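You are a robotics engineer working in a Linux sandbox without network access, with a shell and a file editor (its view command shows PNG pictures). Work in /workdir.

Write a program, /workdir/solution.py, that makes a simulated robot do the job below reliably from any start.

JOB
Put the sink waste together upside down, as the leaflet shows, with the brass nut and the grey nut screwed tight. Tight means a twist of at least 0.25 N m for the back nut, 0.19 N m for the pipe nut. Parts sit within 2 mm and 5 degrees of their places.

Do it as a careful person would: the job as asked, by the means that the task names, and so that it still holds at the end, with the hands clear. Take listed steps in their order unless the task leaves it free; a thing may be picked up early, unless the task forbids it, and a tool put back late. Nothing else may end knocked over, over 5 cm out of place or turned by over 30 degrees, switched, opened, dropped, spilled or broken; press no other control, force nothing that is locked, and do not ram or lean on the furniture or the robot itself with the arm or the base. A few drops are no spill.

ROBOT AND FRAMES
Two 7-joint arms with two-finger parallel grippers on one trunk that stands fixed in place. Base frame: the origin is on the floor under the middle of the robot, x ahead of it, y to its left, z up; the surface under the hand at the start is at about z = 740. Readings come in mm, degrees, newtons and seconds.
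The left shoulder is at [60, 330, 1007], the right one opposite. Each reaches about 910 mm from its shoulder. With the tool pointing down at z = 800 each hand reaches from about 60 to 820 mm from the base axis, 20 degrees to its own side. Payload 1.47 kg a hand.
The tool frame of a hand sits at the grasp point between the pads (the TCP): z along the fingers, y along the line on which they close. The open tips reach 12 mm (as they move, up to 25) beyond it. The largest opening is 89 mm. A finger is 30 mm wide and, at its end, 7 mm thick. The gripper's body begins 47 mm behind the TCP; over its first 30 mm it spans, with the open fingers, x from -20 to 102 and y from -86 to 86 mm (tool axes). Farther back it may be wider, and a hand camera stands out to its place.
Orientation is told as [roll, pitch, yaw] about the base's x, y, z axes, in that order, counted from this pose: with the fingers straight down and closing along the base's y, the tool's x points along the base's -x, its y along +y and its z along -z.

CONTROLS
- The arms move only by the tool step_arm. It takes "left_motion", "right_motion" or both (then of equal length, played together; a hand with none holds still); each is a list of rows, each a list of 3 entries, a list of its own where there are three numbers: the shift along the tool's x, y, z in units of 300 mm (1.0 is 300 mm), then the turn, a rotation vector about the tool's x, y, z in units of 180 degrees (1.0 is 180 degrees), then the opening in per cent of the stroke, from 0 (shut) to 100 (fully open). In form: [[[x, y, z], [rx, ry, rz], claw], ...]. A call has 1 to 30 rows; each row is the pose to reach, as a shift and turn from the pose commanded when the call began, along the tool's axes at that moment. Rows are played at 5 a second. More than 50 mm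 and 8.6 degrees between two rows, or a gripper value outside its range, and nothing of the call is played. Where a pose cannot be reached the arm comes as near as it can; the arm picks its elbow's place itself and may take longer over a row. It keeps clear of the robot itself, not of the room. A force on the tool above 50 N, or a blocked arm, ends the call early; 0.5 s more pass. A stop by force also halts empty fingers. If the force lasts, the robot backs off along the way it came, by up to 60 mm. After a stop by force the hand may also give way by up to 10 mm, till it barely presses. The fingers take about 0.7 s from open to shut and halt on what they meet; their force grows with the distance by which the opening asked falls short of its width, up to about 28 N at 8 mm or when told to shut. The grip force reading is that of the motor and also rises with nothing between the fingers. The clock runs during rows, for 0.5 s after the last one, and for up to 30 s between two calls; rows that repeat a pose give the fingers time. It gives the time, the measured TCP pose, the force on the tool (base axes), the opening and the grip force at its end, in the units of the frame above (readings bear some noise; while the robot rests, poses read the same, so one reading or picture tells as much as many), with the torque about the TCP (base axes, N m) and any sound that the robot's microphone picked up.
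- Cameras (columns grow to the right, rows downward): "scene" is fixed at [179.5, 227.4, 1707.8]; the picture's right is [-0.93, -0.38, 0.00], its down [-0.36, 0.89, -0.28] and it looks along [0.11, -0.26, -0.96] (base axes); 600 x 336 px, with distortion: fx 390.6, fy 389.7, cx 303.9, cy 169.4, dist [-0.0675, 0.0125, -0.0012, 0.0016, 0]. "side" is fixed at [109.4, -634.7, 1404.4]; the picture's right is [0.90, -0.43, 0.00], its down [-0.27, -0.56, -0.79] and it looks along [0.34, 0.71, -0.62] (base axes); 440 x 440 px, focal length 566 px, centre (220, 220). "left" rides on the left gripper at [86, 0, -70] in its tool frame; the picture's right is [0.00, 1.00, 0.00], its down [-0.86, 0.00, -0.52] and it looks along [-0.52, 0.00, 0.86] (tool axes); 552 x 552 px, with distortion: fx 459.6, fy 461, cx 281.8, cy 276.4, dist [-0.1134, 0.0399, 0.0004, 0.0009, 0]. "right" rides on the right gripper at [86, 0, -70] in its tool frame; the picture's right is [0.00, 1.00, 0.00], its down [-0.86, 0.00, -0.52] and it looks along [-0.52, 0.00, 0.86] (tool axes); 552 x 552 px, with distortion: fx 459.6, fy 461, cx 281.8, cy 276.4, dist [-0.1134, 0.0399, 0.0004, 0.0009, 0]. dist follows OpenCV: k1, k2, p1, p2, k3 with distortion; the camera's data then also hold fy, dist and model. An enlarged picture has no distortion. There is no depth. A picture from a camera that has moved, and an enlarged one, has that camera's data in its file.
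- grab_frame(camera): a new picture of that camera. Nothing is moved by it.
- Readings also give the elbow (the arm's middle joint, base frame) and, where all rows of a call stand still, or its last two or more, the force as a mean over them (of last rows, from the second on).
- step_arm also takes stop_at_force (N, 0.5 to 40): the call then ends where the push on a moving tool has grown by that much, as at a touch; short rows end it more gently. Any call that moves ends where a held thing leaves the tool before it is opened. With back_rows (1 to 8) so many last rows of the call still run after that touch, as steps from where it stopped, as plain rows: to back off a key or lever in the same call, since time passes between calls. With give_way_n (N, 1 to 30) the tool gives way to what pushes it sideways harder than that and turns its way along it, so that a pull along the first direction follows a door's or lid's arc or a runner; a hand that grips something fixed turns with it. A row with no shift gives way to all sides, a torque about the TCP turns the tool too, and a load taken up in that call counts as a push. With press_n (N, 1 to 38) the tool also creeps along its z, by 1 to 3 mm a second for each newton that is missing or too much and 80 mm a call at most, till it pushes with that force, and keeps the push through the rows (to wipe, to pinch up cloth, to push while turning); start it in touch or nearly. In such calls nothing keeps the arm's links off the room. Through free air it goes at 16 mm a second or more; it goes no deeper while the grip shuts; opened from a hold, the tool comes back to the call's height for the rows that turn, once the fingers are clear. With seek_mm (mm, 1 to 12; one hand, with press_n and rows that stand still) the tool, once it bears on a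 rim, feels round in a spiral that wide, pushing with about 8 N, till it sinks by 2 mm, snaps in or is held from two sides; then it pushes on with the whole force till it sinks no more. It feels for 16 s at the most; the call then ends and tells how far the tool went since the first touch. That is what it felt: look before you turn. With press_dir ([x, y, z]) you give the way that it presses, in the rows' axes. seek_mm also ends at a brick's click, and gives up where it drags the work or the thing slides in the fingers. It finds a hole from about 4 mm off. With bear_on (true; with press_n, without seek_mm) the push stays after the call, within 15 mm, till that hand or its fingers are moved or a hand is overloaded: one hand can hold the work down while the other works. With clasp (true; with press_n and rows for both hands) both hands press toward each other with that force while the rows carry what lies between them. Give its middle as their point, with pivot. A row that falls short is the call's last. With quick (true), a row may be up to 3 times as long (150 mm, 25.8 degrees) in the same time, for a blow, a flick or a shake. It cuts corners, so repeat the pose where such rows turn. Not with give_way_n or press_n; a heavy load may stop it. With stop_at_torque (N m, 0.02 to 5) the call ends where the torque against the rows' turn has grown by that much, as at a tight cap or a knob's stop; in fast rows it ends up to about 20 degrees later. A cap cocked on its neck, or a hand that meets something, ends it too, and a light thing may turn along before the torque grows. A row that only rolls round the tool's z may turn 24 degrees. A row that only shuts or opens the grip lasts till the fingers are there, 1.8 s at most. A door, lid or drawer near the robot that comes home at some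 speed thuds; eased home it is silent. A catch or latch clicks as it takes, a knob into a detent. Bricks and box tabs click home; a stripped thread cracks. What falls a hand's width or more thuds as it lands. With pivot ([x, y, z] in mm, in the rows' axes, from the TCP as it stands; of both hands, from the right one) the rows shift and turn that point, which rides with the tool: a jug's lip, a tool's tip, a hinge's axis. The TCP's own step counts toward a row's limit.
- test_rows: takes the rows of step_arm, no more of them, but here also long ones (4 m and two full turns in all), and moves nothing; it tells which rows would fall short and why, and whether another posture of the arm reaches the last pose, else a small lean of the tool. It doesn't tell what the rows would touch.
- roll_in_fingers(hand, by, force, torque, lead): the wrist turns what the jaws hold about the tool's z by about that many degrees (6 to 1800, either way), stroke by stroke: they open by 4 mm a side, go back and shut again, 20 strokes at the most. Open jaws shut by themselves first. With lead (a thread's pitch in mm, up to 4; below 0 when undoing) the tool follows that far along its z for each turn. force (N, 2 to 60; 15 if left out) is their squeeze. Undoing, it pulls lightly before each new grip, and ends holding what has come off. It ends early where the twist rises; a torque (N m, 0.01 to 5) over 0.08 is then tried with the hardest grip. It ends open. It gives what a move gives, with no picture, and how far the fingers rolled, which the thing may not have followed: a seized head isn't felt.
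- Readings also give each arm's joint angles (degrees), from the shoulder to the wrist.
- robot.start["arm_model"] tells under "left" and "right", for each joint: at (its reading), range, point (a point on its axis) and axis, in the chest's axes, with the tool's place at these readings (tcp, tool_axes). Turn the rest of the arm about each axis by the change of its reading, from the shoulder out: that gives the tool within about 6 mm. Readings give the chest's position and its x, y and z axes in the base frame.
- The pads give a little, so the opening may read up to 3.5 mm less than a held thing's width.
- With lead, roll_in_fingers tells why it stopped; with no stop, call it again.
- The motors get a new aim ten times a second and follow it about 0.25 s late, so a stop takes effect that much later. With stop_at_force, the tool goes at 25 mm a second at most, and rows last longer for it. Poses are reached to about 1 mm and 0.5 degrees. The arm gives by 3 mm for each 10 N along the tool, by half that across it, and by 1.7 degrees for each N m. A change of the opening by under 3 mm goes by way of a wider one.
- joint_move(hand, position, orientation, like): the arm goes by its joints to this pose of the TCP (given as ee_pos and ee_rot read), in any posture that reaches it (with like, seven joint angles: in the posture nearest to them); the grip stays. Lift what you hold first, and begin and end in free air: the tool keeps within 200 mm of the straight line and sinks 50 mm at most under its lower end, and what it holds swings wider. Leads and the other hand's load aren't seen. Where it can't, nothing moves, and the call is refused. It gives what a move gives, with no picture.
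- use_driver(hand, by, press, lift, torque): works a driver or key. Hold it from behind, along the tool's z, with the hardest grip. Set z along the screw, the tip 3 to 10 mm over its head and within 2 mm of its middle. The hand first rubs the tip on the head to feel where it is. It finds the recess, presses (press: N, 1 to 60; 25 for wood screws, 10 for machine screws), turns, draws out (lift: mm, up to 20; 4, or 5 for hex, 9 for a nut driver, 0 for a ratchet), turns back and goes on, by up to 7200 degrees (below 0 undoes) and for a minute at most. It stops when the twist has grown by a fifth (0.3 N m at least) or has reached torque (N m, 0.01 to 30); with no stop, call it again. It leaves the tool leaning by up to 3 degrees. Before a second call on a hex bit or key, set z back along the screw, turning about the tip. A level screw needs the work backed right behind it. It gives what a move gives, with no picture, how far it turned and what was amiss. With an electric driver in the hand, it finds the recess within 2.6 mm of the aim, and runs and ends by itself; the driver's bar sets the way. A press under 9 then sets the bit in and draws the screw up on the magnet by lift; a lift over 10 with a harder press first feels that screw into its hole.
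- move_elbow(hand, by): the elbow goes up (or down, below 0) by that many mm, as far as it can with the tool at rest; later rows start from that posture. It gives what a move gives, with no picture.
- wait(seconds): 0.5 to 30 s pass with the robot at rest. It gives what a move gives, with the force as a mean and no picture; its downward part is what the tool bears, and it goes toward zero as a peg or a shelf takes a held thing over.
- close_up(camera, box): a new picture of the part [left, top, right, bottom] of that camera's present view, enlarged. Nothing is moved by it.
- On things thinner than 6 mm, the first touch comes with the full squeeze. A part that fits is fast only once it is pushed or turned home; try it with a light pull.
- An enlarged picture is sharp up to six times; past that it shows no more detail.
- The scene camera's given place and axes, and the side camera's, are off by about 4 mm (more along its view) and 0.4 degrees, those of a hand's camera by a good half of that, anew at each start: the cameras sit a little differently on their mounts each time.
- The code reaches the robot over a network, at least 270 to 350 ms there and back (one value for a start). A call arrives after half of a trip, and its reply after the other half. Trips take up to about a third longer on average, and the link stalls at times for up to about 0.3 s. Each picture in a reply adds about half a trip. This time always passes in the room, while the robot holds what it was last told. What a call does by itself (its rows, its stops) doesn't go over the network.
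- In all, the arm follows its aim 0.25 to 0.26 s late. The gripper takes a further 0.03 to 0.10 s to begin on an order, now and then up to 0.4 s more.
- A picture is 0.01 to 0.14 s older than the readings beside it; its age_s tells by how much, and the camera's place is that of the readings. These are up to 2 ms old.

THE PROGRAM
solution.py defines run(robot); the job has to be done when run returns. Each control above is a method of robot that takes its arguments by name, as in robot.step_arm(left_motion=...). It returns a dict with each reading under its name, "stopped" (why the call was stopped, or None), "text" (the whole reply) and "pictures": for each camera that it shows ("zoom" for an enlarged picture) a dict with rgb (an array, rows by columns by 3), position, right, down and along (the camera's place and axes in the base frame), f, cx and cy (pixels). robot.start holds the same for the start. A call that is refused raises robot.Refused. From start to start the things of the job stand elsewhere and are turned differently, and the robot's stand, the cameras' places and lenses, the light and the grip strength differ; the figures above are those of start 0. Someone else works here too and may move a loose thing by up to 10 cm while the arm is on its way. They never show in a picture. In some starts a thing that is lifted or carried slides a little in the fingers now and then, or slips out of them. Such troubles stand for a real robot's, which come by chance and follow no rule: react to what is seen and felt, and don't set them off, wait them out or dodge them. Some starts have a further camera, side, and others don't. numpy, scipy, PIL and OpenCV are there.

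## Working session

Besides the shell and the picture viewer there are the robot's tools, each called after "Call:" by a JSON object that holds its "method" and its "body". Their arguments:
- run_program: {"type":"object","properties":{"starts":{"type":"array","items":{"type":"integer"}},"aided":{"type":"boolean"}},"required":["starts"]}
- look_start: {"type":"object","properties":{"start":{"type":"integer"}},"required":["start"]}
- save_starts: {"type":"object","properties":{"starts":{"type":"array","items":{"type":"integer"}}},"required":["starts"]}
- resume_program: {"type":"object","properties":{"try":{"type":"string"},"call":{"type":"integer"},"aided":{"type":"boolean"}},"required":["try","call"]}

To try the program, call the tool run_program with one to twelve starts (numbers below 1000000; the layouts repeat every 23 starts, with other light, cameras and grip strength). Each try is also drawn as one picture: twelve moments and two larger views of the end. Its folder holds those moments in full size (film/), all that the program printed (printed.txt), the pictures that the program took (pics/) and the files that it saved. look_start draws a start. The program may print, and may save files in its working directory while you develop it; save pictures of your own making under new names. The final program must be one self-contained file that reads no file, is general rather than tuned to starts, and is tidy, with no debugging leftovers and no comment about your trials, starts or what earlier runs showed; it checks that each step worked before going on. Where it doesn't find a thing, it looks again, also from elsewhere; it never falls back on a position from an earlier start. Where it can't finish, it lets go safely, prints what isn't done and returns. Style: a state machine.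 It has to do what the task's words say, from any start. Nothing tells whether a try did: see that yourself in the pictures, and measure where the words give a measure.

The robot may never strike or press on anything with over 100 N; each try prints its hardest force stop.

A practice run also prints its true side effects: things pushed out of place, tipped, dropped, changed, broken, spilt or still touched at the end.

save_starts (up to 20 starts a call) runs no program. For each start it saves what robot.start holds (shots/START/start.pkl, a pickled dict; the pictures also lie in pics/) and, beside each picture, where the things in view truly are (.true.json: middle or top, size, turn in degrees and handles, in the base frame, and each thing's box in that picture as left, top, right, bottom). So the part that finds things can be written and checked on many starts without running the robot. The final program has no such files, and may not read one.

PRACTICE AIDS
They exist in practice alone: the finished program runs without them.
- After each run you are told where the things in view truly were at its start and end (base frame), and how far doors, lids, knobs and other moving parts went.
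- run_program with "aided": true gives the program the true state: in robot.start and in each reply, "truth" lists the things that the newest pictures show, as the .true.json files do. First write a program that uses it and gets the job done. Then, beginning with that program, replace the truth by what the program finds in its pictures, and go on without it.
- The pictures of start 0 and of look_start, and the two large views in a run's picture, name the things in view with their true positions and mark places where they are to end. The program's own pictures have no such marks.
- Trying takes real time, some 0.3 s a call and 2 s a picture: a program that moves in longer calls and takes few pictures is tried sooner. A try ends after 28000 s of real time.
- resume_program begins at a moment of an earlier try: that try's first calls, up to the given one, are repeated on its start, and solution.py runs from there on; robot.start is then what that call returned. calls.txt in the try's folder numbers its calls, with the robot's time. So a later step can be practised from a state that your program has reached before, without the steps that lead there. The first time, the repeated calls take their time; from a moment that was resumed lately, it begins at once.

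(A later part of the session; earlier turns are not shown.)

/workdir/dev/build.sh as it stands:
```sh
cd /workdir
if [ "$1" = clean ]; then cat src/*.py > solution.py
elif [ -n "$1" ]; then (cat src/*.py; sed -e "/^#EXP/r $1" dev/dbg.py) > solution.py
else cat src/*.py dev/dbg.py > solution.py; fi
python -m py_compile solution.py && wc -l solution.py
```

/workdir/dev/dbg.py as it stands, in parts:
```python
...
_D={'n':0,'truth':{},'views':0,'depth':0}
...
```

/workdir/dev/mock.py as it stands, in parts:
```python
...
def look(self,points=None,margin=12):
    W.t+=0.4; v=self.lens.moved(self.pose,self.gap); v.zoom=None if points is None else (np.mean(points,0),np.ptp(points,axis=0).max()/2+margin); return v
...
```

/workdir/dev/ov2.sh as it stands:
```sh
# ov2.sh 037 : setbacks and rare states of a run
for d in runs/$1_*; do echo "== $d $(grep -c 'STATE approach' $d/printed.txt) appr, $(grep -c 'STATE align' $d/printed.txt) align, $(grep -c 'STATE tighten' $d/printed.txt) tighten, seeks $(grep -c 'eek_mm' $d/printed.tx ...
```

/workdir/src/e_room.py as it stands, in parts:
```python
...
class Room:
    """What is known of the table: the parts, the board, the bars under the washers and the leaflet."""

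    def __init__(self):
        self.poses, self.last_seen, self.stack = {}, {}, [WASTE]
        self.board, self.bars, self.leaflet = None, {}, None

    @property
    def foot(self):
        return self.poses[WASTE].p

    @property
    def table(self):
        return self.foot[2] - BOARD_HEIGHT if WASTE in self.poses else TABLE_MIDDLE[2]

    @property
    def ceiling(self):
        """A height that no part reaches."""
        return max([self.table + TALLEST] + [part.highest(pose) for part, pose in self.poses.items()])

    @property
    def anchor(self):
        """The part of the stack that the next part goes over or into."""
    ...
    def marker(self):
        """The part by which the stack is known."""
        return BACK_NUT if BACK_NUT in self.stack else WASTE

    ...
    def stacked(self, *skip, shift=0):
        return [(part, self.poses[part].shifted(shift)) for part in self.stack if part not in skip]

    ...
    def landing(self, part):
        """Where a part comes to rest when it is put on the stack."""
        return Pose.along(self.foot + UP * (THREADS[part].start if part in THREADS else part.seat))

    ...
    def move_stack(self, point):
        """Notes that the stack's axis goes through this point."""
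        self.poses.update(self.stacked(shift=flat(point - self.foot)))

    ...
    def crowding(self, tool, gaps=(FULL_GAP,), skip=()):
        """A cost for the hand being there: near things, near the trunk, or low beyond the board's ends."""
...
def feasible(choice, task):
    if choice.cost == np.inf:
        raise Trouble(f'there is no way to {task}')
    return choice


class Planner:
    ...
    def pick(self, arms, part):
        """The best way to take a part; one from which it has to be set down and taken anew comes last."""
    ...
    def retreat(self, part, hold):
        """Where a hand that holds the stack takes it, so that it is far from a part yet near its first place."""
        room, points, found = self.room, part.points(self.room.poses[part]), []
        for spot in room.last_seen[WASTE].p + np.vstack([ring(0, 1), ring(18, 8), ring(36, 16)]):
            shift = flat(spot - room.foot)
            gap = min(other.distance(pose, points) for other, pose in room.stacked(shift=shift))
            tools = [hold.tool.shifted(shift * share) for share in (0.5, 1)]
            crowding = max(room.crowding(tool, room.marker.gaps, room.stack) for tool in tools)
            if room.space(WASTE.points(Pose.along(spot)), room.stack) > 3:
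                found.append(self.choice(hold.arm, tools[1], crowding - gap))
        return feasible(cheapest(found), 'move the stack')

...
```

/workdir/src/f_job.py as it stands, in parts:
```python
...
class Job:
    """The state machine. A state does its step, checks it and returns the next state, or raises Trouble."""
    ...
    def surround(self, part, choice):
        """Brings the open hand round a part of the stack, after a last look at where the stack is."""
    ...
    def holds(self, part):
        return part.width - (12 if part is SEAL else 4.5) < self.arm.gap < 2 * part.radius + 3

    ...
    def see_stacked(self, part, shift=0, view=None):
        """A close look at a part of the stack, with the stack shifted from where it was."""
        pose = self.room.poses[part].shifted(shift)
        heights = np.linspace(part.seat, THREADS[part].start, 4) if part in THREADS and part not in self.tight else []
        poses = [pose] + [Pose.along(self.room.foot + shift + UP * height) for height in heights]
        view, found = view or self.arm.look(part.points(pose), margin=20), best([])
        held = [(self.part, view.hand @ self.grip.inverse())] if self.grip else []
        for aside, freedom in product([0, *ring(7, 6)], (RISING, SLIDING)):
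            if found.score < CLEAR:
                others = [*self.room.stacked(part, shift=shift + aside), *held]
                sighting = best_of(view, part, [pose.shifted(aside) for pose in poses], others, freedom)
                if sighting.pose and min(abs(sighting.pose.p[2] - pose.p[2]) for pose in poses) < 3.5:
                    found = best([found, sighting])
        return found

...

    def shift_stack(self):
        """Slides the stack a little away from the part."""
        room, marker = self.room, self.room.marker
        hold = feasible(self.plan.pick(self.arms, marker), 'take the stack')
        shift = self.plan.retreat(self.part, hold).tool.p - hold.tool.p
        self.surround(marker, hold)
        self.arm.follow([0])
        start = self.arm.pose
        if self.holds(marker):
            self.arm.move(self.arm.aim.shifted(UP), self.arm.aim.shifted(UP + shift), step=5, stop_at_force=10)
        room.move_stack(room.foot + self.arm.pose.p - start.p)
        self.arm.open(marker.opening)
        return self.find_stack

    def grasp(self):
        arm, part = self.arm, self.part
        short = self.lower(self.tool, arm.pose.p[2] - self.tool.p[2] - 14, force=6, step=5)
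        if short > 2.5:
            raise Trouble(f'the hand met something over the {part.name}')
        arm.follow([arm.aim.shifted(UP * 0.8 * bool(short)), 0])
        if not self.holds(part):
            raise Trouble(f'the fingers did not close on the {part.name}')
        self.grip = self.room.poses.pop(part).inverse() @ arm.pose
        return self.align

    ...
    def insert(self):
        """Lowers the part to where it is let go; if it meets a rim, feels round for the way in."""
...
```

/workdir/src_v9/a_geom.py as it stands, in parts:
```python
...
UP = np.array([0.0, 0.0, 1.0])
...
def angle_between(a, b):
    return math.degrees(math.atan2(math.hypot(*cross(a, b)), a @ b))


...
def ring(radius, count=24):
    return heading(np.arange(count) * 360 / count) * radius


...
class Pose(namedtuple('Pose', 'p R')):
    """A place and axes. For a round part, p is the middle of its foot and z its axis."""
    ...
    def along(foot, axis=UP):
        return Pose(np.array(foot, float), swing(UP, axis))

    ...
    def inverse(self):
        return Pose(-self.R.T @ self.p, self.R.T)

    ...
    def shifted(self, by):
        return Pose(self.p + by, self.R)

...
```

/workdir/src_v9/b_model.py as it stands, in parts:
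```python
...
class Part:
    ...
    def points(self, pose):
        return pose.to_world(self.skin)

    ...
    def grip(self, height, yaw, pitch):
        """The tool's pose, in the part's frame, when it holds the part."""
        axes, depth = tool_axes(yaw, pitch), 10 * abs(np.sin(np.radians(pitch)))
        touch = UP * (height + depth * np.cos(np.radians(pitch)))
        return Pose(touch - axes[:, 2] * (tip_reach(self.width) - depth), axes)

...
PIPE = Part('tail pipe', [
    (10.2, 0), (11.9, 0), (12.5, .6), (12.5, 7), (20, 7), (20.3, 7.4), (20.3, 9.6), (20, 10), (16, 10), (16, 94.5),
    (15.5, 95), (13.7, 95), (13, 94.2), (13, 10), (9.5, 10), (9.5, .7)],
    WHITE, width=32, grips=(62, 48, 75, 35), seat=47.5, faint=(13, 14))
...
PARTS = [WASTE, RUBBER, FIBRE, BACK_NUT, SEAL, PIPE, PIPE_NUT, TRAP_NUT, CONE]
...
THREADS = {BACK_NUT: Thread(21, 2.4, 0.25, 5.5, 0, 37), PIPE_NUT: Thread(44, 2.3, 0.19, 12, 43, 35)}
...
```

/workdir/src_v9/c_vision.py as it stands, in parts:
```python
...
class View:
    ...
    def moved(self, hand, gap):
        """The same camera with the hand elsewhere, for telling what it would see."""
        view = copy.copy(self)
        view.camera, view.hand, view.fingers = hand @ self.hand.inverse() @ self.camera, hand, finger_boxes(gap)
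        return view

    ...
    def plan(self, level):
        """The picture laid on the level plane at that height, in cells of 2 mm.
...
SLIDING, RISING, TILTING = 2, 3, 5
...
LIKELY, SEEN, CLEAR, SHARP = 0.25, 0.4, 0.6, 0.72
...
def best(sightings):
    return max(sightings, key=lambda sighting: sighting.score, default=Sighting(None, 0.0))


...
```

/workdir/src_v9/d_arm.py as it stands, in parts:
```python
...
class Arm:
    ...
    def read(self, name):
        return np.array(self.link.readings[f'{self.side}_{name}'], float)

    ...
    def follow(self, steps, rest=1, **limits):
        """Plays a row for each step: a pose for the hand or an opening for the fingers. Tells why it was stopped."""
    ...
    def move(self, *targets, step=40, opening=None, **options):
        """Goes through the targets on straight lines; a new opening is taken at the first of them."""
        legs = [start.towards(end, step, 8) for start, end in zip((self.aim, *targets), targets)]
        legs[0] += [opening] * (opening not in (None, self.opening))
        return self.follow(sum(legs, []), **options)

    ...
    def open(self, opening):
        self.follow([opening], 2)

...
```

```bash
cd /workdir && for f in runs/03[67]_*/printed.txt; do sed -n '/STATE tighten pipe nut/,/STATE check_nut/p' $f | grep -q "held thing" && { echo $f; sed -n '/STATE tighten pipe nut/,/STATE check_nut/p' $f | cut -c1-215; }; done; f=$(grep -l "held thing" runs/038*/printed.txt); for g in $f; do sed -n '/STATE insert back nut/,/STATE reach_nut/p' $g | grep -q "held thing" && { echo $g; sed -n '/STATE insert back nut/,/STATE reach_nut/p' $g | cut -c1-215 | head -20; }; done
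```

```text
runs/036_start141/printed.txt
STATE tighten pipe nut t1061.9 cpu211
      r step_8 t1065.3 [578.2, -110.1, 845.6] [-0.2, 43.0, 159.7] F [0.04, -0.12, 0.24] T [0.0, 0.0, -0.02] g 37.0 0.1 q [50, 19, -22, 124, -72, 26, 114]   
      r step_3 t1066.8 [577.5, -107.4, 845.4] [-0.2, 43.0, 159.7] F [-0.03, -0.07, 0.22] T [0.0, 0.02, 0.0] g 37.0 0.2 q [50, 19, -22, 123, -72, 26, 114]   
      r step_3 t1068.2 [576.7, -105.8, 842.3] [-0.2, 43.0, 159.7] F [-0.6, -0.1, -0.5] T [-0.02, 0.02, -0.03] g 37.2 0.0 q [50, 19, -22, 123, -72, 26, 115]   
      r step_8 t1070.6 [577.8, -108.4, 837.6] [0.2, 43.1, 160.4] F [-0.3, 1.2, 0.1] T [0.0, -0.02, 0.0] g 36.7 0.0 q [50, 20, -22, 123, -73, 25, 116] STOP8 TOUCH  _force=5.00
      r step_6 t1072.6 [577.2, -108.2, 837.5] [-0.2, 43.2, 160.0] F [5.09, -1.32, 24.83] T [-0.19, -0.06, 0.09] g 37.3 0.6 q [50, 20, -22, 123, -73, 25, 116]   
      r step_5 t1074.4 [577.0, -108.3, 837.2] [-0.3, 43.3, 159.9] F [7.3, -0.81, 34.49] T [-0.23, -0.36, 0.19] g 37.3 1.9 q [50, 20, -22, 123, -74, 25, 117]   
      r step_11 t1078.2 [577.6, -106.7, 836.8] [0.5, 43.1, 131.0] F [3.7, -2.3, 38.0] T [-0.43, -0.08, 0.43] g 38.2 4.4 q [51, 29, -17, 108, -47, 51, 119]   torque=0.38
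      r step_4 t1080.0 [577.4, -106.0, 837.7] [0.4, 43.0, 130.9] F [-0.1, 0.6, 0.8] T [-0.05, 0.0, -0.04] g 35.9 0.1 q [51, 29, -16, 108, -47, 51, 119] STOP4 the held thing left the tool  
      r step_6 t1082.0 [577.3, -105.6, 837.3] [0.0, 42.9, 130.5] F [1.87, -0.64, 27.0] T [0.03, 0.06, 0.03] g 35.9 0.4 q [51, 29, -17, 109, -47, 51, 119]   
      r step_4 t1083.6 [577.3, -105.6, 837.2] [0.0, 42.9, 130.5] F [2.41, -0.75, 34.96] T [-0.03, 0.0, 0.04] g 36.4 0.3 q [51, 29, -17, 108, -47, 51, 119]   
      r step_6 t1084.8 [578.2, -104.9, 837.7] [-0.1, 43.0, 129.4] F [-1.1, 0.5, 1.1] T [0.0, -0.06, -0.05] g 35.8 0.0 q [51, 29, -16, 108, -46, 51, 120] STOP2 TORQUE  torque=0.24
      r step_2 t1086.1 [578.2, -105.0, 837.6] [-0.1, 42.9, 129.1] F [-0.7, 0.4, 3.0] T [0.0, -0.05, 0.02] g 35.8 0.0 q [51, 29, -16, 108, -46, 52, 120]   
      r step_4 t1087.9 [578.0, -105.4, 839.7] [-0.1, 42.9, 129.1] F [0.2, 0.4, -0.7] T [0.01, 0.0, -0.01] g 69.0 0.1 q [51, 29, -16, 108, -46, 52, 119]   
STATE check pipe nut t1087.9 cpu211
      r step_7 t1090.4 [579.0, -105.5, 968.1] [-0.1, 42.9, 129.1] F [-0.12, -0.36, 0.32] T [0.04, 0.02, 0.0] g 69.0 0.0 q [52, 17, -16, 103, -42, 65, 108]   
      r joint0 t1092.2 [599.2, -137.9, 964.0] [-0.1, 0.2, 120.2] F [0.0, 0.1, 0.4] T [0.02, -0.02, -0.01] g 69.0 0.1 q [20, 19, 0, 91, 0, 68, 79]   
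      r step_5 t1094.3 [599.7, -138.2, 932.1] [-0.1, 0.2, 120.2] F [0.3, 0.3, 0.0] T [-0.04, 0.01, 0.02] g 89.0 0.1 q [20, 21, 0, 95, 0, 63, 79]   
STATE check_nut pipe nut t1094.3 cpu211
runs/037_start162/printed.txt
STATE tighten pipe nut t608.8 cpu36
      r step_8 t612.1 [537.3, -62.7, 847.0] [-0.5, 42.8, -40.0] F [0.42, 0.15, 0.27] T [0.01, 0.01, -0.03] g 36.9 0.1 q [4, 42, 14, 82, 25, 82, -131]   
      r step_3 t613.5 [537.4, -62.9, 846.0] [-0.5, 42.8, -40.0] F [0.08, -0.12, 0.06] T [0.01, 0.01, 0.01] g 36.9 0.1 q [4, 42, 14, 82, 25, 82, -132]   
      r step_3 t615.0 [535.5, -62.7, 841.8] [0.2, 42.8, -40.0] F [0.8, 0.0, 0.0] T [-0.02, -0.05, 0.03] g 36.9 0.1 q [4, 42, 14, 84, 25, 80, -132]   
      r step_8 t616.9 [537.7, -63.4, 837.5] [0.2, 43.3, -40.0] F [-0.9, -1.1, 0.6] T [-0.03, 0.06, 0.01] g 36.9 0.2 q [4, 43, 14, 83, 25, 81, -132] STOP5 TOUCH  _force=5.00
      r step_6 t619.0 [536.0, -63.9, 837.1] [0.4, 42.9, -39.7] F [3.19, 2.08, 26.21] T [0.22, -0.04, -0.21] g 38.2 3.4 q [4, 42, 14, 84, 25, 80, -133]   
      r step_4 t620.6 [535.7, -64.3, 836.9] [0.7, 43.2, -39.7] F [4.99, 2.9, 33.43] T [0.28, -0.05, -0.1] g 39.0 5.5 q [4, 42, 14, 84, 26, 80, -133]   
      r step_11 t625.3 [530.3, -62.6, 836.5] [1.1, 43.7, -68.1] F [2.9, 6.8, 33.9] T [0.67, -0.31, 0.34] g 38.3 3.7 q [0, 28, 15, 108, 44, 57, -126]   torque=0.38
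      r step_4 t627.0 [533.1, -64.3, 838.0] [-0.3, 43.0, -69.1] F [-0.2, 0.2, -0.6] T [0.02, -0.03, 0.0] g 36.7 0.1 q [1, 29, 15, 107, 42, 58, -124] STOP4 the held thing left the tool  
      r step_6 t629.1 [532.7, -64.5, 837.1] [0.2, 43.2, -68.7] F [0.49, 3.32, 27.8] T [0.26, 0.04, -0.13] g 37.5 1.9 q [1, 29, 15, 108, 43, 57, -124]   
      r step_4 t630.8 [532.8, -64.5, 837.0] [0.0, 43.4, -68.8] F [0.38, 2.52, 34.78] T [0.3, 0.01, -0.13] g 37.9 2.7 q [0, 29, 15, 107, 43, 58, -124]   
      r step_6 t632.0 [533.2, -64.7, 837.5] [0.2, 43.3, -68.6] F [0.1, -1.5, 3.2] T [-0.1, 0.07, 0.03] g 36.5 1.2 q [0, 29, 15, 107, 43, 58, -124] STOP2 TORQUE  torque=0.24
      r step_2 t633.2 [533.2, -64.6, 837.3] [0.0, 43.3, -68.8] F [-1.3, -1.0, 4.1] T [0.01, 0.06, 0.0] g 37.3 0.4 q [0, 29, 15, 107, 43, 58, -124]   
      r step_4 t635.2 [535.0, -65.6, 838.2] [-0.1, 43.0, -69.2] F [-0.6, 0.2, 0.1] T [0.0, 0.0, -0.01] g 68.9 0.0 q [0, 29, 15, 107, 42, 58, -124]   
STATE check pipe nut t635.2 cpu36
      r step_7 t637.6 [532.2, -62.1, 967.6] [-0.1, 43.0, -69.2] F [-0.16, 0.19, 0.4] T [0.02, 0.02, 0.01] g 68.9 0.1 q [0, 17, 16, 102, 40, 71, -113]   
      r joint0 t639.4 [515.5, -30.9, 963.5] [0.1, 0.2, -60.3] F [0.4, 0.7, -0.7] T [0.03, 0.03, -0.02] g 68.9 0.0 q [31, 14, 2, 99, 0, 66, -86]   
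      r step_5 t641.5 [515.9, -30.3, 931.0] [0.1, 0.2, -60.2] F [-0.2, 0.0, 0.5] T [0.03, 0.02, -0.01] g 88.8 0.1 q [31, 16, 2, 102, 0, 61, -86]   
STATE check_nut pipe nut t641.5 cpu36
runs/038_start168/printed.txt
STATE insert back nut t196.2 cpu26
      r step_4 t198.3 [430.4, 40.7, 835.9] [0.4, -1.5, -9.5] F [0.3, 0.8, -0.9] T [0.02, -0.04, 0.04] g 0.0 22.3 q [42, 19, 2, 115, -2, 44, -123] STOP4 the held thing left the tool  
Setback: moving the back nut: stopped in row 4 (right hand): the held thing left the tool
STATE recover back nut t198.3 cpu26
      r step_3 t200.3 [430.5, 40.8, 835.9] [0.4, -1.5, -9.5] F [0.02, 0.06, 0.01] T [-0.01, 0.01, -0.02] g 78.1 0.1 q [42, 19, 2, 115, -2, 44, -123]   
STATE find_stack back nut t200.3 cpu26
      r step_5 t202.2 [431.4, 40.5, 915.5] [0.4, -1.5, -9.5] F [-0.1, -0.17, 0.65] T [0.01, 0.01, 0.0] g 78.1 0.1 q [41, 12, 3, 110, -2, 55, -123]   
      r joint0 t203.8 [455.4, 24.0, 973.0] [-0.1, 31.1, -30.1] F [0.1, -0.3, 0.8] T [0.01, -0.02, 0.0] g 78.1 0.1 q [27, 23, 2, 87, 25, 86, -125]   
      r step_4 t205.6 [455.3, 24.2, 973.4] [0.0, 31.2, -30.0] F [0.19, -0.04, -0.15] T [0.04, -0.01, -0.02] g 88.8 0.1 q [27, 23, 2, 87, 25, 86, -125]   
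    SEE v42 sink waste 0.39 [430.7  41.8 771.4] tilt 0.0 
    SEE v42 sink waste 0.39 [430.7  41.8 771.1] tilt 0.0 
    SEE v42 sink waste 0.23 [435.1  40.3 771.9] tilt 0.0 
    SEE v42 sink waste 0.22 [435.1  40.3 771.1] tilt 0.0 
    SEE v42 sink waste 0.30 [431.2  43.1 768.6] tilt 0.0 
    SEE v42 sink waste 0.27 [431.4  43.1 771.1] tilt 0.0 
    SEE v42 sink waste 0.23 [427.   44.7 769.8] tilt 0.0 
    SEE v42 sink waste 0.24 [426.9  44.1 771.1] tilt 0.0 
    SEE v42 sink waste 0.15 [421.9  39.3 769.3] tilt 0.0 
    SEE v42 sink waste 0.17 [421.8  39.1 771.1] tilt 0.0 
    SEE v42 sink waste 0.16 [425.5  32.8 770.4] tilt 0.0 
```

```bash
cd /workdir && python - <<'E'
import sys,re; sys.path.insert(0,'dev'); from ed import *
sub(E_,'''    @property
    def missing(self):
''','''    @property
    def handle(self):
        """The part by which the stack can be moved."""
        return PIPE if PIPE in self.stack else self.marker

    @property
    def missing(self):
''')
sub(E_,"room.crowding(tool, room.marker.gaps, room.stack)","room.crowding(tool, room.handle.gaps, room.stack)")
s=open(F).read()
a=s.index("    def shift_stack"); b=s.index("    def grasp")
s=s[:a]+'''    def shift_stack(self):
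        """Slides the stack a little away from the part."""
        room, handle = self.room, self.room.handle
        hold = feasible(self.plan.pick(self.arms, handle), 'take the stack')
        arm, shift = hold.arm, self.plan.retreat(self.part, hold).tool.p - hold.tool.p
        self.surround(handle, hold)
        arm.follow([0])
        start = arm.pose
        if self.holds(handle):
            arm.move(arm.aim.shifted(shift), step=5, stop_at_force=15)
        room.move_stack(room.foot + arm.pose.p - start.p)
        arm.open(handle.opening)
        return self.find_stack

'''+s[b:]
open(F,'w').write(s)
sub(F,'''        """A close look at a part of the stack, with the stack shifted from where it was."""
        pose = self.room.poses[part].shifted(shift)
        heights = np.linspace(part.seat, THREADS[part].start, 4) if part in THREADS and part not in self.tight else []
        poses = [pose] + [Pose.along(self.room.foot + shift + UP * height) for height in heights]
        view, found = view or self.arm.look(part.points(pose), margin=20), best([])
        held = [(self.part, view.hand @ self.grip.inverse())] if self.grip else []
        for aside, freedom in product([0, *ring(7, 6)], (RISING, SLIDING)):
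            if found.score < CLEAR:
                others = [*self.room.stacked(part, shift=shift + aside), *held]
''','''        """A close look at a part of the stack, with the stack shifted from where it was.

        The part at work may hide some of it: in the hand or, if it is lost, where it would have landed.
        """
        room, pose = self.room, self.room.poses[part].shifted(shift)
        heights = np.linspace(part.seat, THREADS[part].start, 4) if part in THREADS and part not in self.tight else []
        poses = [pose] + [Pose.along(room.foot + shift + UP * height) for height in heights]
        view, found = view or self.arm.look(part.points(pose), margin=20), best([])
        hiding = view.hand @ self.grip.inverse() if self.grip else room.landing(self.part).shifted(shift)
        for aside, freedom in product([0, *ring(7, 6)], (RISING, SLIDING)):
            if found.score < CLEAR:
                others = room.stacked(part, shift=shift + aside) + [(self.part, hiding)] * (self.part not in room.poses)
''')
E
cat > dev/exp_shift.py <<'E'
CAP=1900
def _setup(job):
    rng=np.random.default_rng(int(abs(job.link.readings['left_ee_pos'][0]*1000+job.link.readings['right_ee_pos'][1]*77)))
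    _D['shift']=[PARTS[1+i] for i in rng.permutation(8)[:5]]; _D['lay']=True
    print('EXP shifts before',[p.name for p in _D['shift']])
_approach=Job.approach
def _ap(self):
    if self.part in _D['shift']:
        _D['shift'].remove(self.part); print('EXP SHIFT',self.part.name); return self.shift_stack
    return _approach(self)
Job.approach=_ap
_align=Job.align
def _al(self):
    if self.part is PIPE and _D['lay']:
        _D['lay']=False; print('EXP LAY pitch %.0f'%angle_between(self.grip.z,-UP)); return self.set_down
    return _align(self)
Job.align=_al
E
sh dev/build.sh dev/exp_shift.py; python dev/lint.py
```

```text
1969 solution.py
UNDEFINED self in top
UNDEFINED pose in top
unused globals ['run']
unknown attributes ['R', '_replace', 'p', 'pitch', 'score']
unused attributes ['__getattr__', '__init__', '__matmul__', 'g', 'spot_cost', 'way', 'way_cost']
long lines [1895, 1905, 1911, 1921, 1922, 1930, 1932, 1949]
```

Call:
{"method": "run_program", "body": {"starts": [167,168,163,171,160,164], "aided": true}}

```text
start 167: the program ran to its end; ended at 847 s after 348 calls; force stops 0; side effects: none; picture: runs/039_start167/film.png
truly, at the start (base frame, mm): rubber washer middle [430.0, 225.0, 758.0], turned -90.0 degrees; fibre washer middle [335.0, 225.0, 758.0], turned -90.0 degrees; collar seal middle [433.0, 140.0, 755.0], turned -101.0 degrees; tail pipe middle [524.0, -31.0, 758.0], turned 98.0 degrees; trap nut middle [393.0, -157.0, 758.0], turned -175.0 degrees; cone seal middle [310.0, -177.0, 755.0], turned -38.0 degrees; back nut middle [262.0, 55.0, 753.0], turned -46.0 degrees; pipe nut middle [305.0, -73.0, 761.0], turned -112.0 degrees; teal cloth middle [383.0, 384.0, 758.0]; sink waste middle [380.0, 40.0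, 771.0], turned -90.0 degrees; parts board middle [380.0, 40.0, 748.0], turned -90.0 degrees; leaflet middle [665.0, 40.0, 873.0], turned -82.0 degrees; orange towel middle [624.0, 396.0, 760.0]; linen tray middle [480.0, -340.0, 763.0], turned -90.0 degrees
truly, at the end (base frame, mm): rubber washer middle [380.0, 75.0, 753.0], turned -146.0 degrees; fibre washer middle [380.0, 75.0, 758.0], turned 154.0 degrees; collar seal middle [381.0, 75.0, 794.0], turned -122.0 degrees; tail pipe middle [382.0, 75.0, 843.0], turned -56.0 degrees; trap nut middle [382.0, 75.0, 819.0], turned -131.0 degrees; cone seal middle [382.0, 75.0, 820.0], turned 16.0 degrees; back nut middle [381.0, 75.0, 767.0], turned -137.0 degrees; pipe nut middle [381.0, 75.0, 796.0], turned -146.0 degrees; divider middle [390.0, -500.0, 774.0], turned 0.0 degrees; divider middle [390.0, -545.0, 774.0], turned 0.0 degrees; divider middle [390.0, -590.0, 774.0], turned 0.0 degrees; slotted block middle [390.0, -545.0, 749.0], turned 0.0 degrees; teal cloth middle [383.0, 384.0, 758.0]; linen tray middle [480.0, -340.0, 763.0], turned -90.0 degrees
                                                                                                                                                                                                                                                                                                                                                                                                                                                                                                                                                                                                                                                                                                                                                                                                                                                                                                                                                                                                                                                                                                                                                                                                                                                                                                            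                                                                                                                                                                                                                                                                                                                                                                                                                                                                                                                                                                                                                                                                                                                                                                                                                                                                                                                                                                                                                                                                                                                                                                                                                                                           
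END t 847.2 stack 9 tight 2

start 168: the program ran to its end; ended at 879 s after 378 calls; force stops 0; side effects: none; picture: runs/039_start168/film.png
truly, at the start (base frame, mm): rubber washer middle [480.0, 225.0, 758.0], turned -90.0 degrees; fibre washer middle [385.0, 225.0, 758.0], turned -90.0 degrees; collar seal middle [344.0, 125.0, 755.0], turned 178.0 degrees; tail pipe middle [268.0, -50.0, 758.0], turned 95.0 degrees; trap nut middle [522.0, -163.0, 758.0], turned 131.0 degrees; cone seal middle [433.0, -79.0, 755.0], turned -74.0 degrees; back nut middle [535.0, 93.0, 755.0], turned 177.0 degrees; pipe nut middle [308.0, -122.0, 757.0], turned -177.0 degrees; teal cloth middle [433.0, 384.0, 758.0]; sink waste middle [430.0, 40.0, 771.0], turned -90.0 degrees; orange towel middle [674.0, 396.0, 760.0]; parts board middle [430.0, 40.0, 748.0], turned -90.0 degrees; leaflet middle [696.0, 17.0, 873.0], turned -93.0 degrees; linen tray middle [530.0, -340.0, 763.0], turned -90.0 degrees
truly, at the end (base frame, mm): rubber washer middle [457.0, 66.0, 753.0], turned -34.0 degrees; fibre washer middle [455.0, 66.0, 758.0], turned -5.0 degrees; collar seal middle [456.0, 66.0, 794.0], turned 158.0 degrees; tail pipe middle [457.0, 66.0, 843.0], turned 135.0 degrees; trap nut middle [457.0, 65.0, 819.0], turned 168.0 degrees; cone seal middle [457.0, 66.0, 820.0], turned -72.0 degrees; back nut middle [456.0, 66.0, 767.0], turned -103.0 degrees; pipe nut middle [456.0, 66.0, 796.0], turned -112.0 degrees; divider middle [440.0, -500.0, 774.0], turned 0.0 degrees; divider middle [440.0, -545.0, 774.0], turned 0.0 degrees; divider middle [440.0, -590.0, 774.0], turned 0.0 degrees; slotted block middle [440.0, -545.0, 749.0], turned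 0.0 degrees; teal cloth middle [433.0, 384.0, 758.0]; linen tray middle [530.0, -340.0, 763.0], turned -90.0 degrees
                                                                                                                                                                                                                                                                                                                                                                                                                                                                                                                                                                                                                                                                                                                                                                                                                                                                                                                                                                                                                                                                                                                                                                                                                                                                                                                                                                                                                                                                                                                                                                                                                                                                                                                                                                                                                                                                                                                                                                                                                                                                                                                                                                                                                                                                                                                                                                          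                                                                                                                                                                                             
END t 879.1 stack 9 tight 2

start 163: the program ran to its end; ended at 901 s after 373 calls; force stops 0; side effects: none; picture: runs/039_start163/film.png
truly, at the start (base frame, mm): rubber washer middle [430.0, 175.0, 758.0], turned -90.0 degrees; fibre washer middle [335.0, 175.0, 758.0], turned -90.0 degrees; collar seal middle [271.0, -95.0, 752.0], turned -78.0 degrees; tail pipe middle [529.0, -9.0, 758.0], turned -109.0 degrees; trap nut middle [359.0, -148.0, 758.0], turned 119.0 degrees; cone seal middle [238.0, -210.0, 747.0], turned -89.0 degrees; back nut middle [425.0, 87.0, 755.0], turned -90.0 degrees; pipe nut middle [273.0, 31.0, 759.0], turned 21.0 degrees; sink waste middle [380.0, -10.0, 771.0], turned -90.0 degrees; parts board middle [380.0, -10.0, 748.0], turned -90.0 degrees; teal cloth middle [383.0, 334.0, 758.0]; linen tray middle [480.0, -390.0, 763.0], turned -90.0 degrees; leaflet middle [680.0, -9.0, 873.0], turned -80.0 degrees; orange towel middle [624.0, 346.0, 760.0]
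truly, at the end (base frame, mm): rubber washer middle [379.0, 28.0, 753.0], turned -138.0 degrees; fibre washer middle [379.0, 27.0, 758.0], turned -124.0 degrees; collar seal middle [380.0, 28.0, 794.0], turned -70.0 degrees; tail pipe middle [380.0, 28.0, 843.0], turned -140.0 degrees; trap nut middle [380.0, 28.0, 819.0], turned 162.0 degrees; cone seal middle [380.0, 28.0, 820.0], turned -86.0 degrees; back nut middle [379.0, 27.0, 767.0], turned -147.0 degrees; pipe nut middle [379.0, 27.0, 796.0], turned -2.0 degrees; divider middle [390.0, -550.0, 774.0], turned 0.0 degrees; divider middle [390.0, -595.0, 774.0], turned 0.0 degrees; divider middle [390.0, -640.0, 774.0], turned 0.0 degrees; slotted block middle [390.0, -595.0, 749.0], turned 0.0 degrees; teal cloth middle [383.0, 334.0, 758.0]; linen tray middle [480.0, -390.0, 763.0], turned -90.0 degrees
                                                                                                                                                                                                                                                                                                                                                                                                                                                                                                                                                                                                                                                                                                                                                                                                                                                                                                                                                                                                                                                                                                                                                                                                                                                                                                                                                                                                                                                                                                                                                                                 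                                                                                                                                                                                                                                                                                                                                                                                                                                                                                                                                                                                                                                                                                                                                                                                                                                                                                                                                                                                      
END t 900.8 stack 9 tight 2

start 171: the program ran to its end; ended at 873 s after 366 calls; force stops 1, the hardest at 50 N; side effects: none; picture: runs/039_start171/film.png
truly, at the start (base frame, mm): rubber washer middle [480.0, 175.0, 758.0], turned -90.0 degrees; fibre washer middle [385.0, 175.0, 758.0], turned -90.0 degrees; collar seal middle [535.0, 54.0, 754.0], turned 39.0 degrees; tail pipe middle [276.0, -164.0, 758.0], turned -87.0 degrees; trap nut middle [425.0, -203.0, 758.0], turned 81.0 degrees; cone seal middle [322.0, 13.0, 753.0], turned -40.0 degrees; back nut middle [509.0, -115.0, 755.0], turned 69.0 degrees; pipe nut middle [508.0, -233.0, 761.0], turned -174.0 degrees; sink waste middle [430.0, -10.0, 771.0], turned -90.0 degrees; parts board middle [430.0, -10.0, 748.0], turned -90.0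 degrees; leaflet middle [698.0, -32.0, 873.0], turned -92.0 degrees; teal cloth middle [433.0, 334.0, 758.0]; linen tray middle [530.0, -390.0, 763.0], turned -90.0 degrees; orange towel middle [674.0, 346.0, 760.0]
truly, at the end (base frame, mm): rubber washer middle [463.0, -22.0, 753.0], turned -52.0 degrees; fibre washer middle [463.0, -23.0, 758.0], turned -23.0 degrees; collar seal middle [464.0, -23.0, 794.0], turned -31.0 degrees; tail pipe middle [464.0, -24.0, 843.0], turned -116.0 degrees; trap nut middle [464.0, -23.0, 819.0], turned 62.0 degrees; cone seal middle [463.0, -24.0, 820.0], turned 21.0 degrees; back nut middle [463.0, -23.0, 767.0], turned -170.0 degrees; pipe nut middle [463.0, -23.0, 796.0], turned 136.0 degrees; divider middle [440.0, -550.0, 774.0], turned 0.0 degrees; divider middle [440.0, -595.0, 774.0], turned 0.0 degrees; divider middle [440.0, -640.0, 774.0], turned 0.0 degrees; slotted block middle [440.0, -595.0, 749.0], turned 0.0 degrees; teal cloth middle [433.0, 334.0, 758.0]; linen tray middle [530.0, -390.0, 763.0], turned -90.0 degrees
                                                                                                                                                                                                                                                                                                                                                                                                                                                                                                                                                                                                                                                                                                                                                                                                                                                                                                                                                                                                                                                                                                                                                                                                                                                                                                                                                   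                                                                                                                                                                                                                                                                                                                                                                                                                                                                                                                                                                                                                                                                                                                                                                                                                                                                                                                                                                                                                                                                                                                                                                                                                    
END t 872.6 stack 9 tight 2

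start 160: the program ran to its end; ended at 943 s after 413 calls; force stops 0; side effects: none; picture: runs/039_start160/film.png
truly, at the start (base frame, mm): rubber washer middle [480.0, 225.0, 758.0], turned -90.0 degrees; fibre washer middle [385.0, 225.0, 758.0], turned -90.0 degrees; collar seal middle [546.0, 116.0, 748.0], turned 95.0 degrees; tail pipe middle [278.0, 18.0, 758.0], turned 95.0 degrees; trap nut middle [454.0, -175.0, 758.0], turned -107.0 degrees; cone seal middle [529.0, 11.0, 755.0], turned 77.0 degrees; back nut middle [320.0, 107.0, 754.0], turned 168.0 degrees; pipe nut middle [346.0, -137.0, 761.0], turned -30.0 degrees; teal cloth middle [433.0, 384.0, 758.0]; sink waste middle [430.0, 40.0, 771.0], turned -90.0 degrees; parts board middle [430.0, 40.0, 748.0], turned -90.0 degrees; orange towel middle [674.0, 396.0, 760.0]; leaflet middle [704.0, 31.0, 873.0], turned -97.0 degrees; linen tray middle [530.0, -340.0, 763.0], turned -90.0 degrees
truly, at the end (base frame, mm): rubber washer middle [430.0, 75.0, 753.0], turned -160.0 degrees; fibre washer middle [431.0, 75.0, 758.0], turned -118.0 degrees; collar seal middle [430.0, 77.0, 794.0], turned 97.0 degrees; tail pipe middle [431.0, 77.0, 843.0], turned -61.0 degrees; trap nut middle [431.0, 77.0, 819.0], turned -137.0 degrees; cone seal middle [431.0, 77.0, 820.0], turned 91.0 degrees; back nut middle [431.0, 77.0, 767.0], turned 62.0 degrees; pipe nut middle [431.0, 77.0, 796.0], turned -2.0 degrees; divider middle [440.0, -500.0, 774.0], turned 0.0 degrees; divider middle [440.0, -545.0, 774.0], turned 0.0 degrees; divider middle [440.0, -590.0, 774.0], turned 0.0 degrees; slotted block middle [440.0, -545.0, 749.0], turned 0.0 degrees; teal cloth middle [433.0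, 384.0, 758.0]; linen tray middle [530.0, -340.0, 763.0], turned -90.0 degrees
                                                                                                                                                                                                                                                                                                                                                                                                                                                                                                                                                                                                                                                                                                                                                                                                                                                                                                                                                                                                                                                                                                                                                                                                                                                                                                                                                                                                                                                                                                                                                                                                                                                                                                                                                                                                                                                                                                                                                                                                                                                                                                                                                                                                                                                                                                                                                                                                                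                                                                                                                                                       
END t 942.6 stack 9 tight 2

start 164: the program ran to its end; ended at 948 s after 386 calls; force stops 0; side effects: none; picture: runs/039_start164/film.png
truly, at the start (base frame, mm): rubber washer middle [630.0, 75.0, 758.0], turned -90.0 degrees; fibre washer middle [535.0, 75.0, 758.0], turned -90.0 degrees; collar seal middle [473.0, -38.0, 753.0], turned -99.0 degrees; tail pipe middle [491.0, -299.0, 795.0], turned -62.0 degrees; trap nut middle [670.0, -111.0, 758.0], turned 9.0 degrees; cone seal middle [695.0, -302.0, 752.0], turned -81.0 degrees; back nut middle [625.0, -13.0, 755.0], turned -90.0 degrees; pipe nut middle [467.0, -141.0, 758.0], turned 103.0 degrees; teal cloth middle [583.0, 234.0, 758.0]; sink waste middle [580.0, -110.0, 771.0], turned -90.0 degrees; parts board middle [580.0, -110.0, 748.0], turned -90.0 degrees
truly, at the end (base frame, mm): rubber washer middle [545.0, -109.0, 753.0], turned 127.0 degrees; fibre washer middle [546.0, -110.0, 758.0], turned 156.0 degrees; collar seal middle [545.0, -110.0, 794.0], turned 95.0 degrees; tail pipe middle [545.0, -110.0, 843.0], turned -133.0 degrees; trap nut middle [545.0, -110.0, 819.0], turned 39.0 degrees; cone seal middle [545.0, -110.0, 820.0], turned -79.0 degrees; back nut middle [545.0, -110.0, 767.0], turned -179.0 degrees; pipe nut middle [545.0, -110.0, 796.0], turned -60.0 degrees; divider middle [590.0, -650.0, 774.0], turned 0.0 degrees
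                                                                                                                                                                                                                                                                                                                                                                                                                                                                                                                                                                                                                                                                                                                                                                                                                                                                                                                                                                                                                                                                                                                                                                                                                                                                                                                                                                                                                                                                                                                                                                                                                                                                                                                                                                                                                                                                                                                                                                                                                                                                                                                                                                                                                                                                                                                                                                                                                                                                                                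                                                                       
END t 947.8 stack 9 tight 2
```

```bash
cd /workdir && ls && sh dev/ov2.sh 039 | cut -c1-220 | head -120
```

```text
__pycache__
dev
pics
runs
shots
solution.py
src
src_v1
src_v2
src_v3
src_v4
src_v5
src_v6
src_v7
src_v8
src_v9
start0
view
== runs/039_start160 15 appr, 10 align, 2 tighten, seeks 0       1 STATE find_part       1 STATE set_down 
EXP shifts before ['fibre washer', 'tail pipe', 'rubber washer', 'pipe nut', 'trap nut']
EXP SHIFT rubber washer
EXP SHIFT fibre washer
Setback: the fingers did not close on the fibre washer
EXP SHIFT tail pipe
EXP LAY pitch 75
EXP SHIFT pipe nut
EXP SHIFT trap nut
== runs/039_start163 11 appr, 9 align, 2 tighten, seeks 1       1 STATE find_part       1 STATE set_down 
EXP shifts before ['tail pipe', 'back nut', 'trap nut', 'rubber washer', 'fibre washer']
EXP SHIFT rubber washer
EXP SHIFT fibre washer
EXP SHIFT back nut
Setback: there is no way to take the stack
EXP SHIFT tail pipe
EXP LAY pitch 75
Setback: the pipe nut sticks on its way down
EXP SHIFT trap nut
== runs/039_start164 12 appr, 8 align, 2 tighten, seeks 1       1 STATE check_top       1 STATE find_part       1 STATE set_down 
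EXP shifts before ['pipe nut', 'collar seal', 'trap nut', 'back nut', 'fibre washer']
EXP SHIFT fibre washer
Setback: the left arm has no clear way
Setback: the left arm has no clear way
Setback: the left arm has no clear way
EXP SHIFT back nut
Setback: there is no way to take the stack
EXP SHIFT collar seal
EXP LAY pitch 0
EXP SHIFT pipe nut
EXP SHIFT trap nut
== runs/039_start167 9 appr, 8 align, 2 tighten, seeks 0       1 STATE find_part       1 STATE set_down 
EXP shifts before ['back nut', 'rubber washer', 'tail pipe', 'collar seal', 'trap nut']
EXP SHIFT rubber washer
EXP SHIFT back nut
Setback: there is no way to take the stack
EXP SHIFT collar seal
EXP SHIFT tail pipe
EXP LAY pitch 75
EXP SHIFT trap nut
== runs/039_start168 11 appr, 9 align, 2 tighten, seeks 1       2 STATE find_part       1 STATE set_down 
EXP shifts before ['fibre washer', 'collar seal', 'pipe nut', 'back nut', 'tail pipe']
EXP SHIFT fibre washer
EXP SHIFT back nut
Setback: there is no way to take the stack
EXP SHIFT collar seal
EXP SHIFT tail pipe
EXP LAY pitch 75
EXP SHIFT pipe nut
Setback: moving the pipe nut: stopped in row 16 (left hand): the held thing left the tool
== runs/039_start171 9 appr, 8 align, 2 tighten, seeks 1       1 STATE find_part       1 STATE set_down 
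EXP shifts before ['fibre washer', 'cone seal', 'trap nut', 'back nut', 'pipe nut']
EXP SHIFT fibre washer
EXP SHIFT back nut
Setback: there is no way to take the stack
EXP LAY pitch 75
EXP SHIFT pipe nut
EXP SHIFT trap nut
EXP SHIFT cone seal
```

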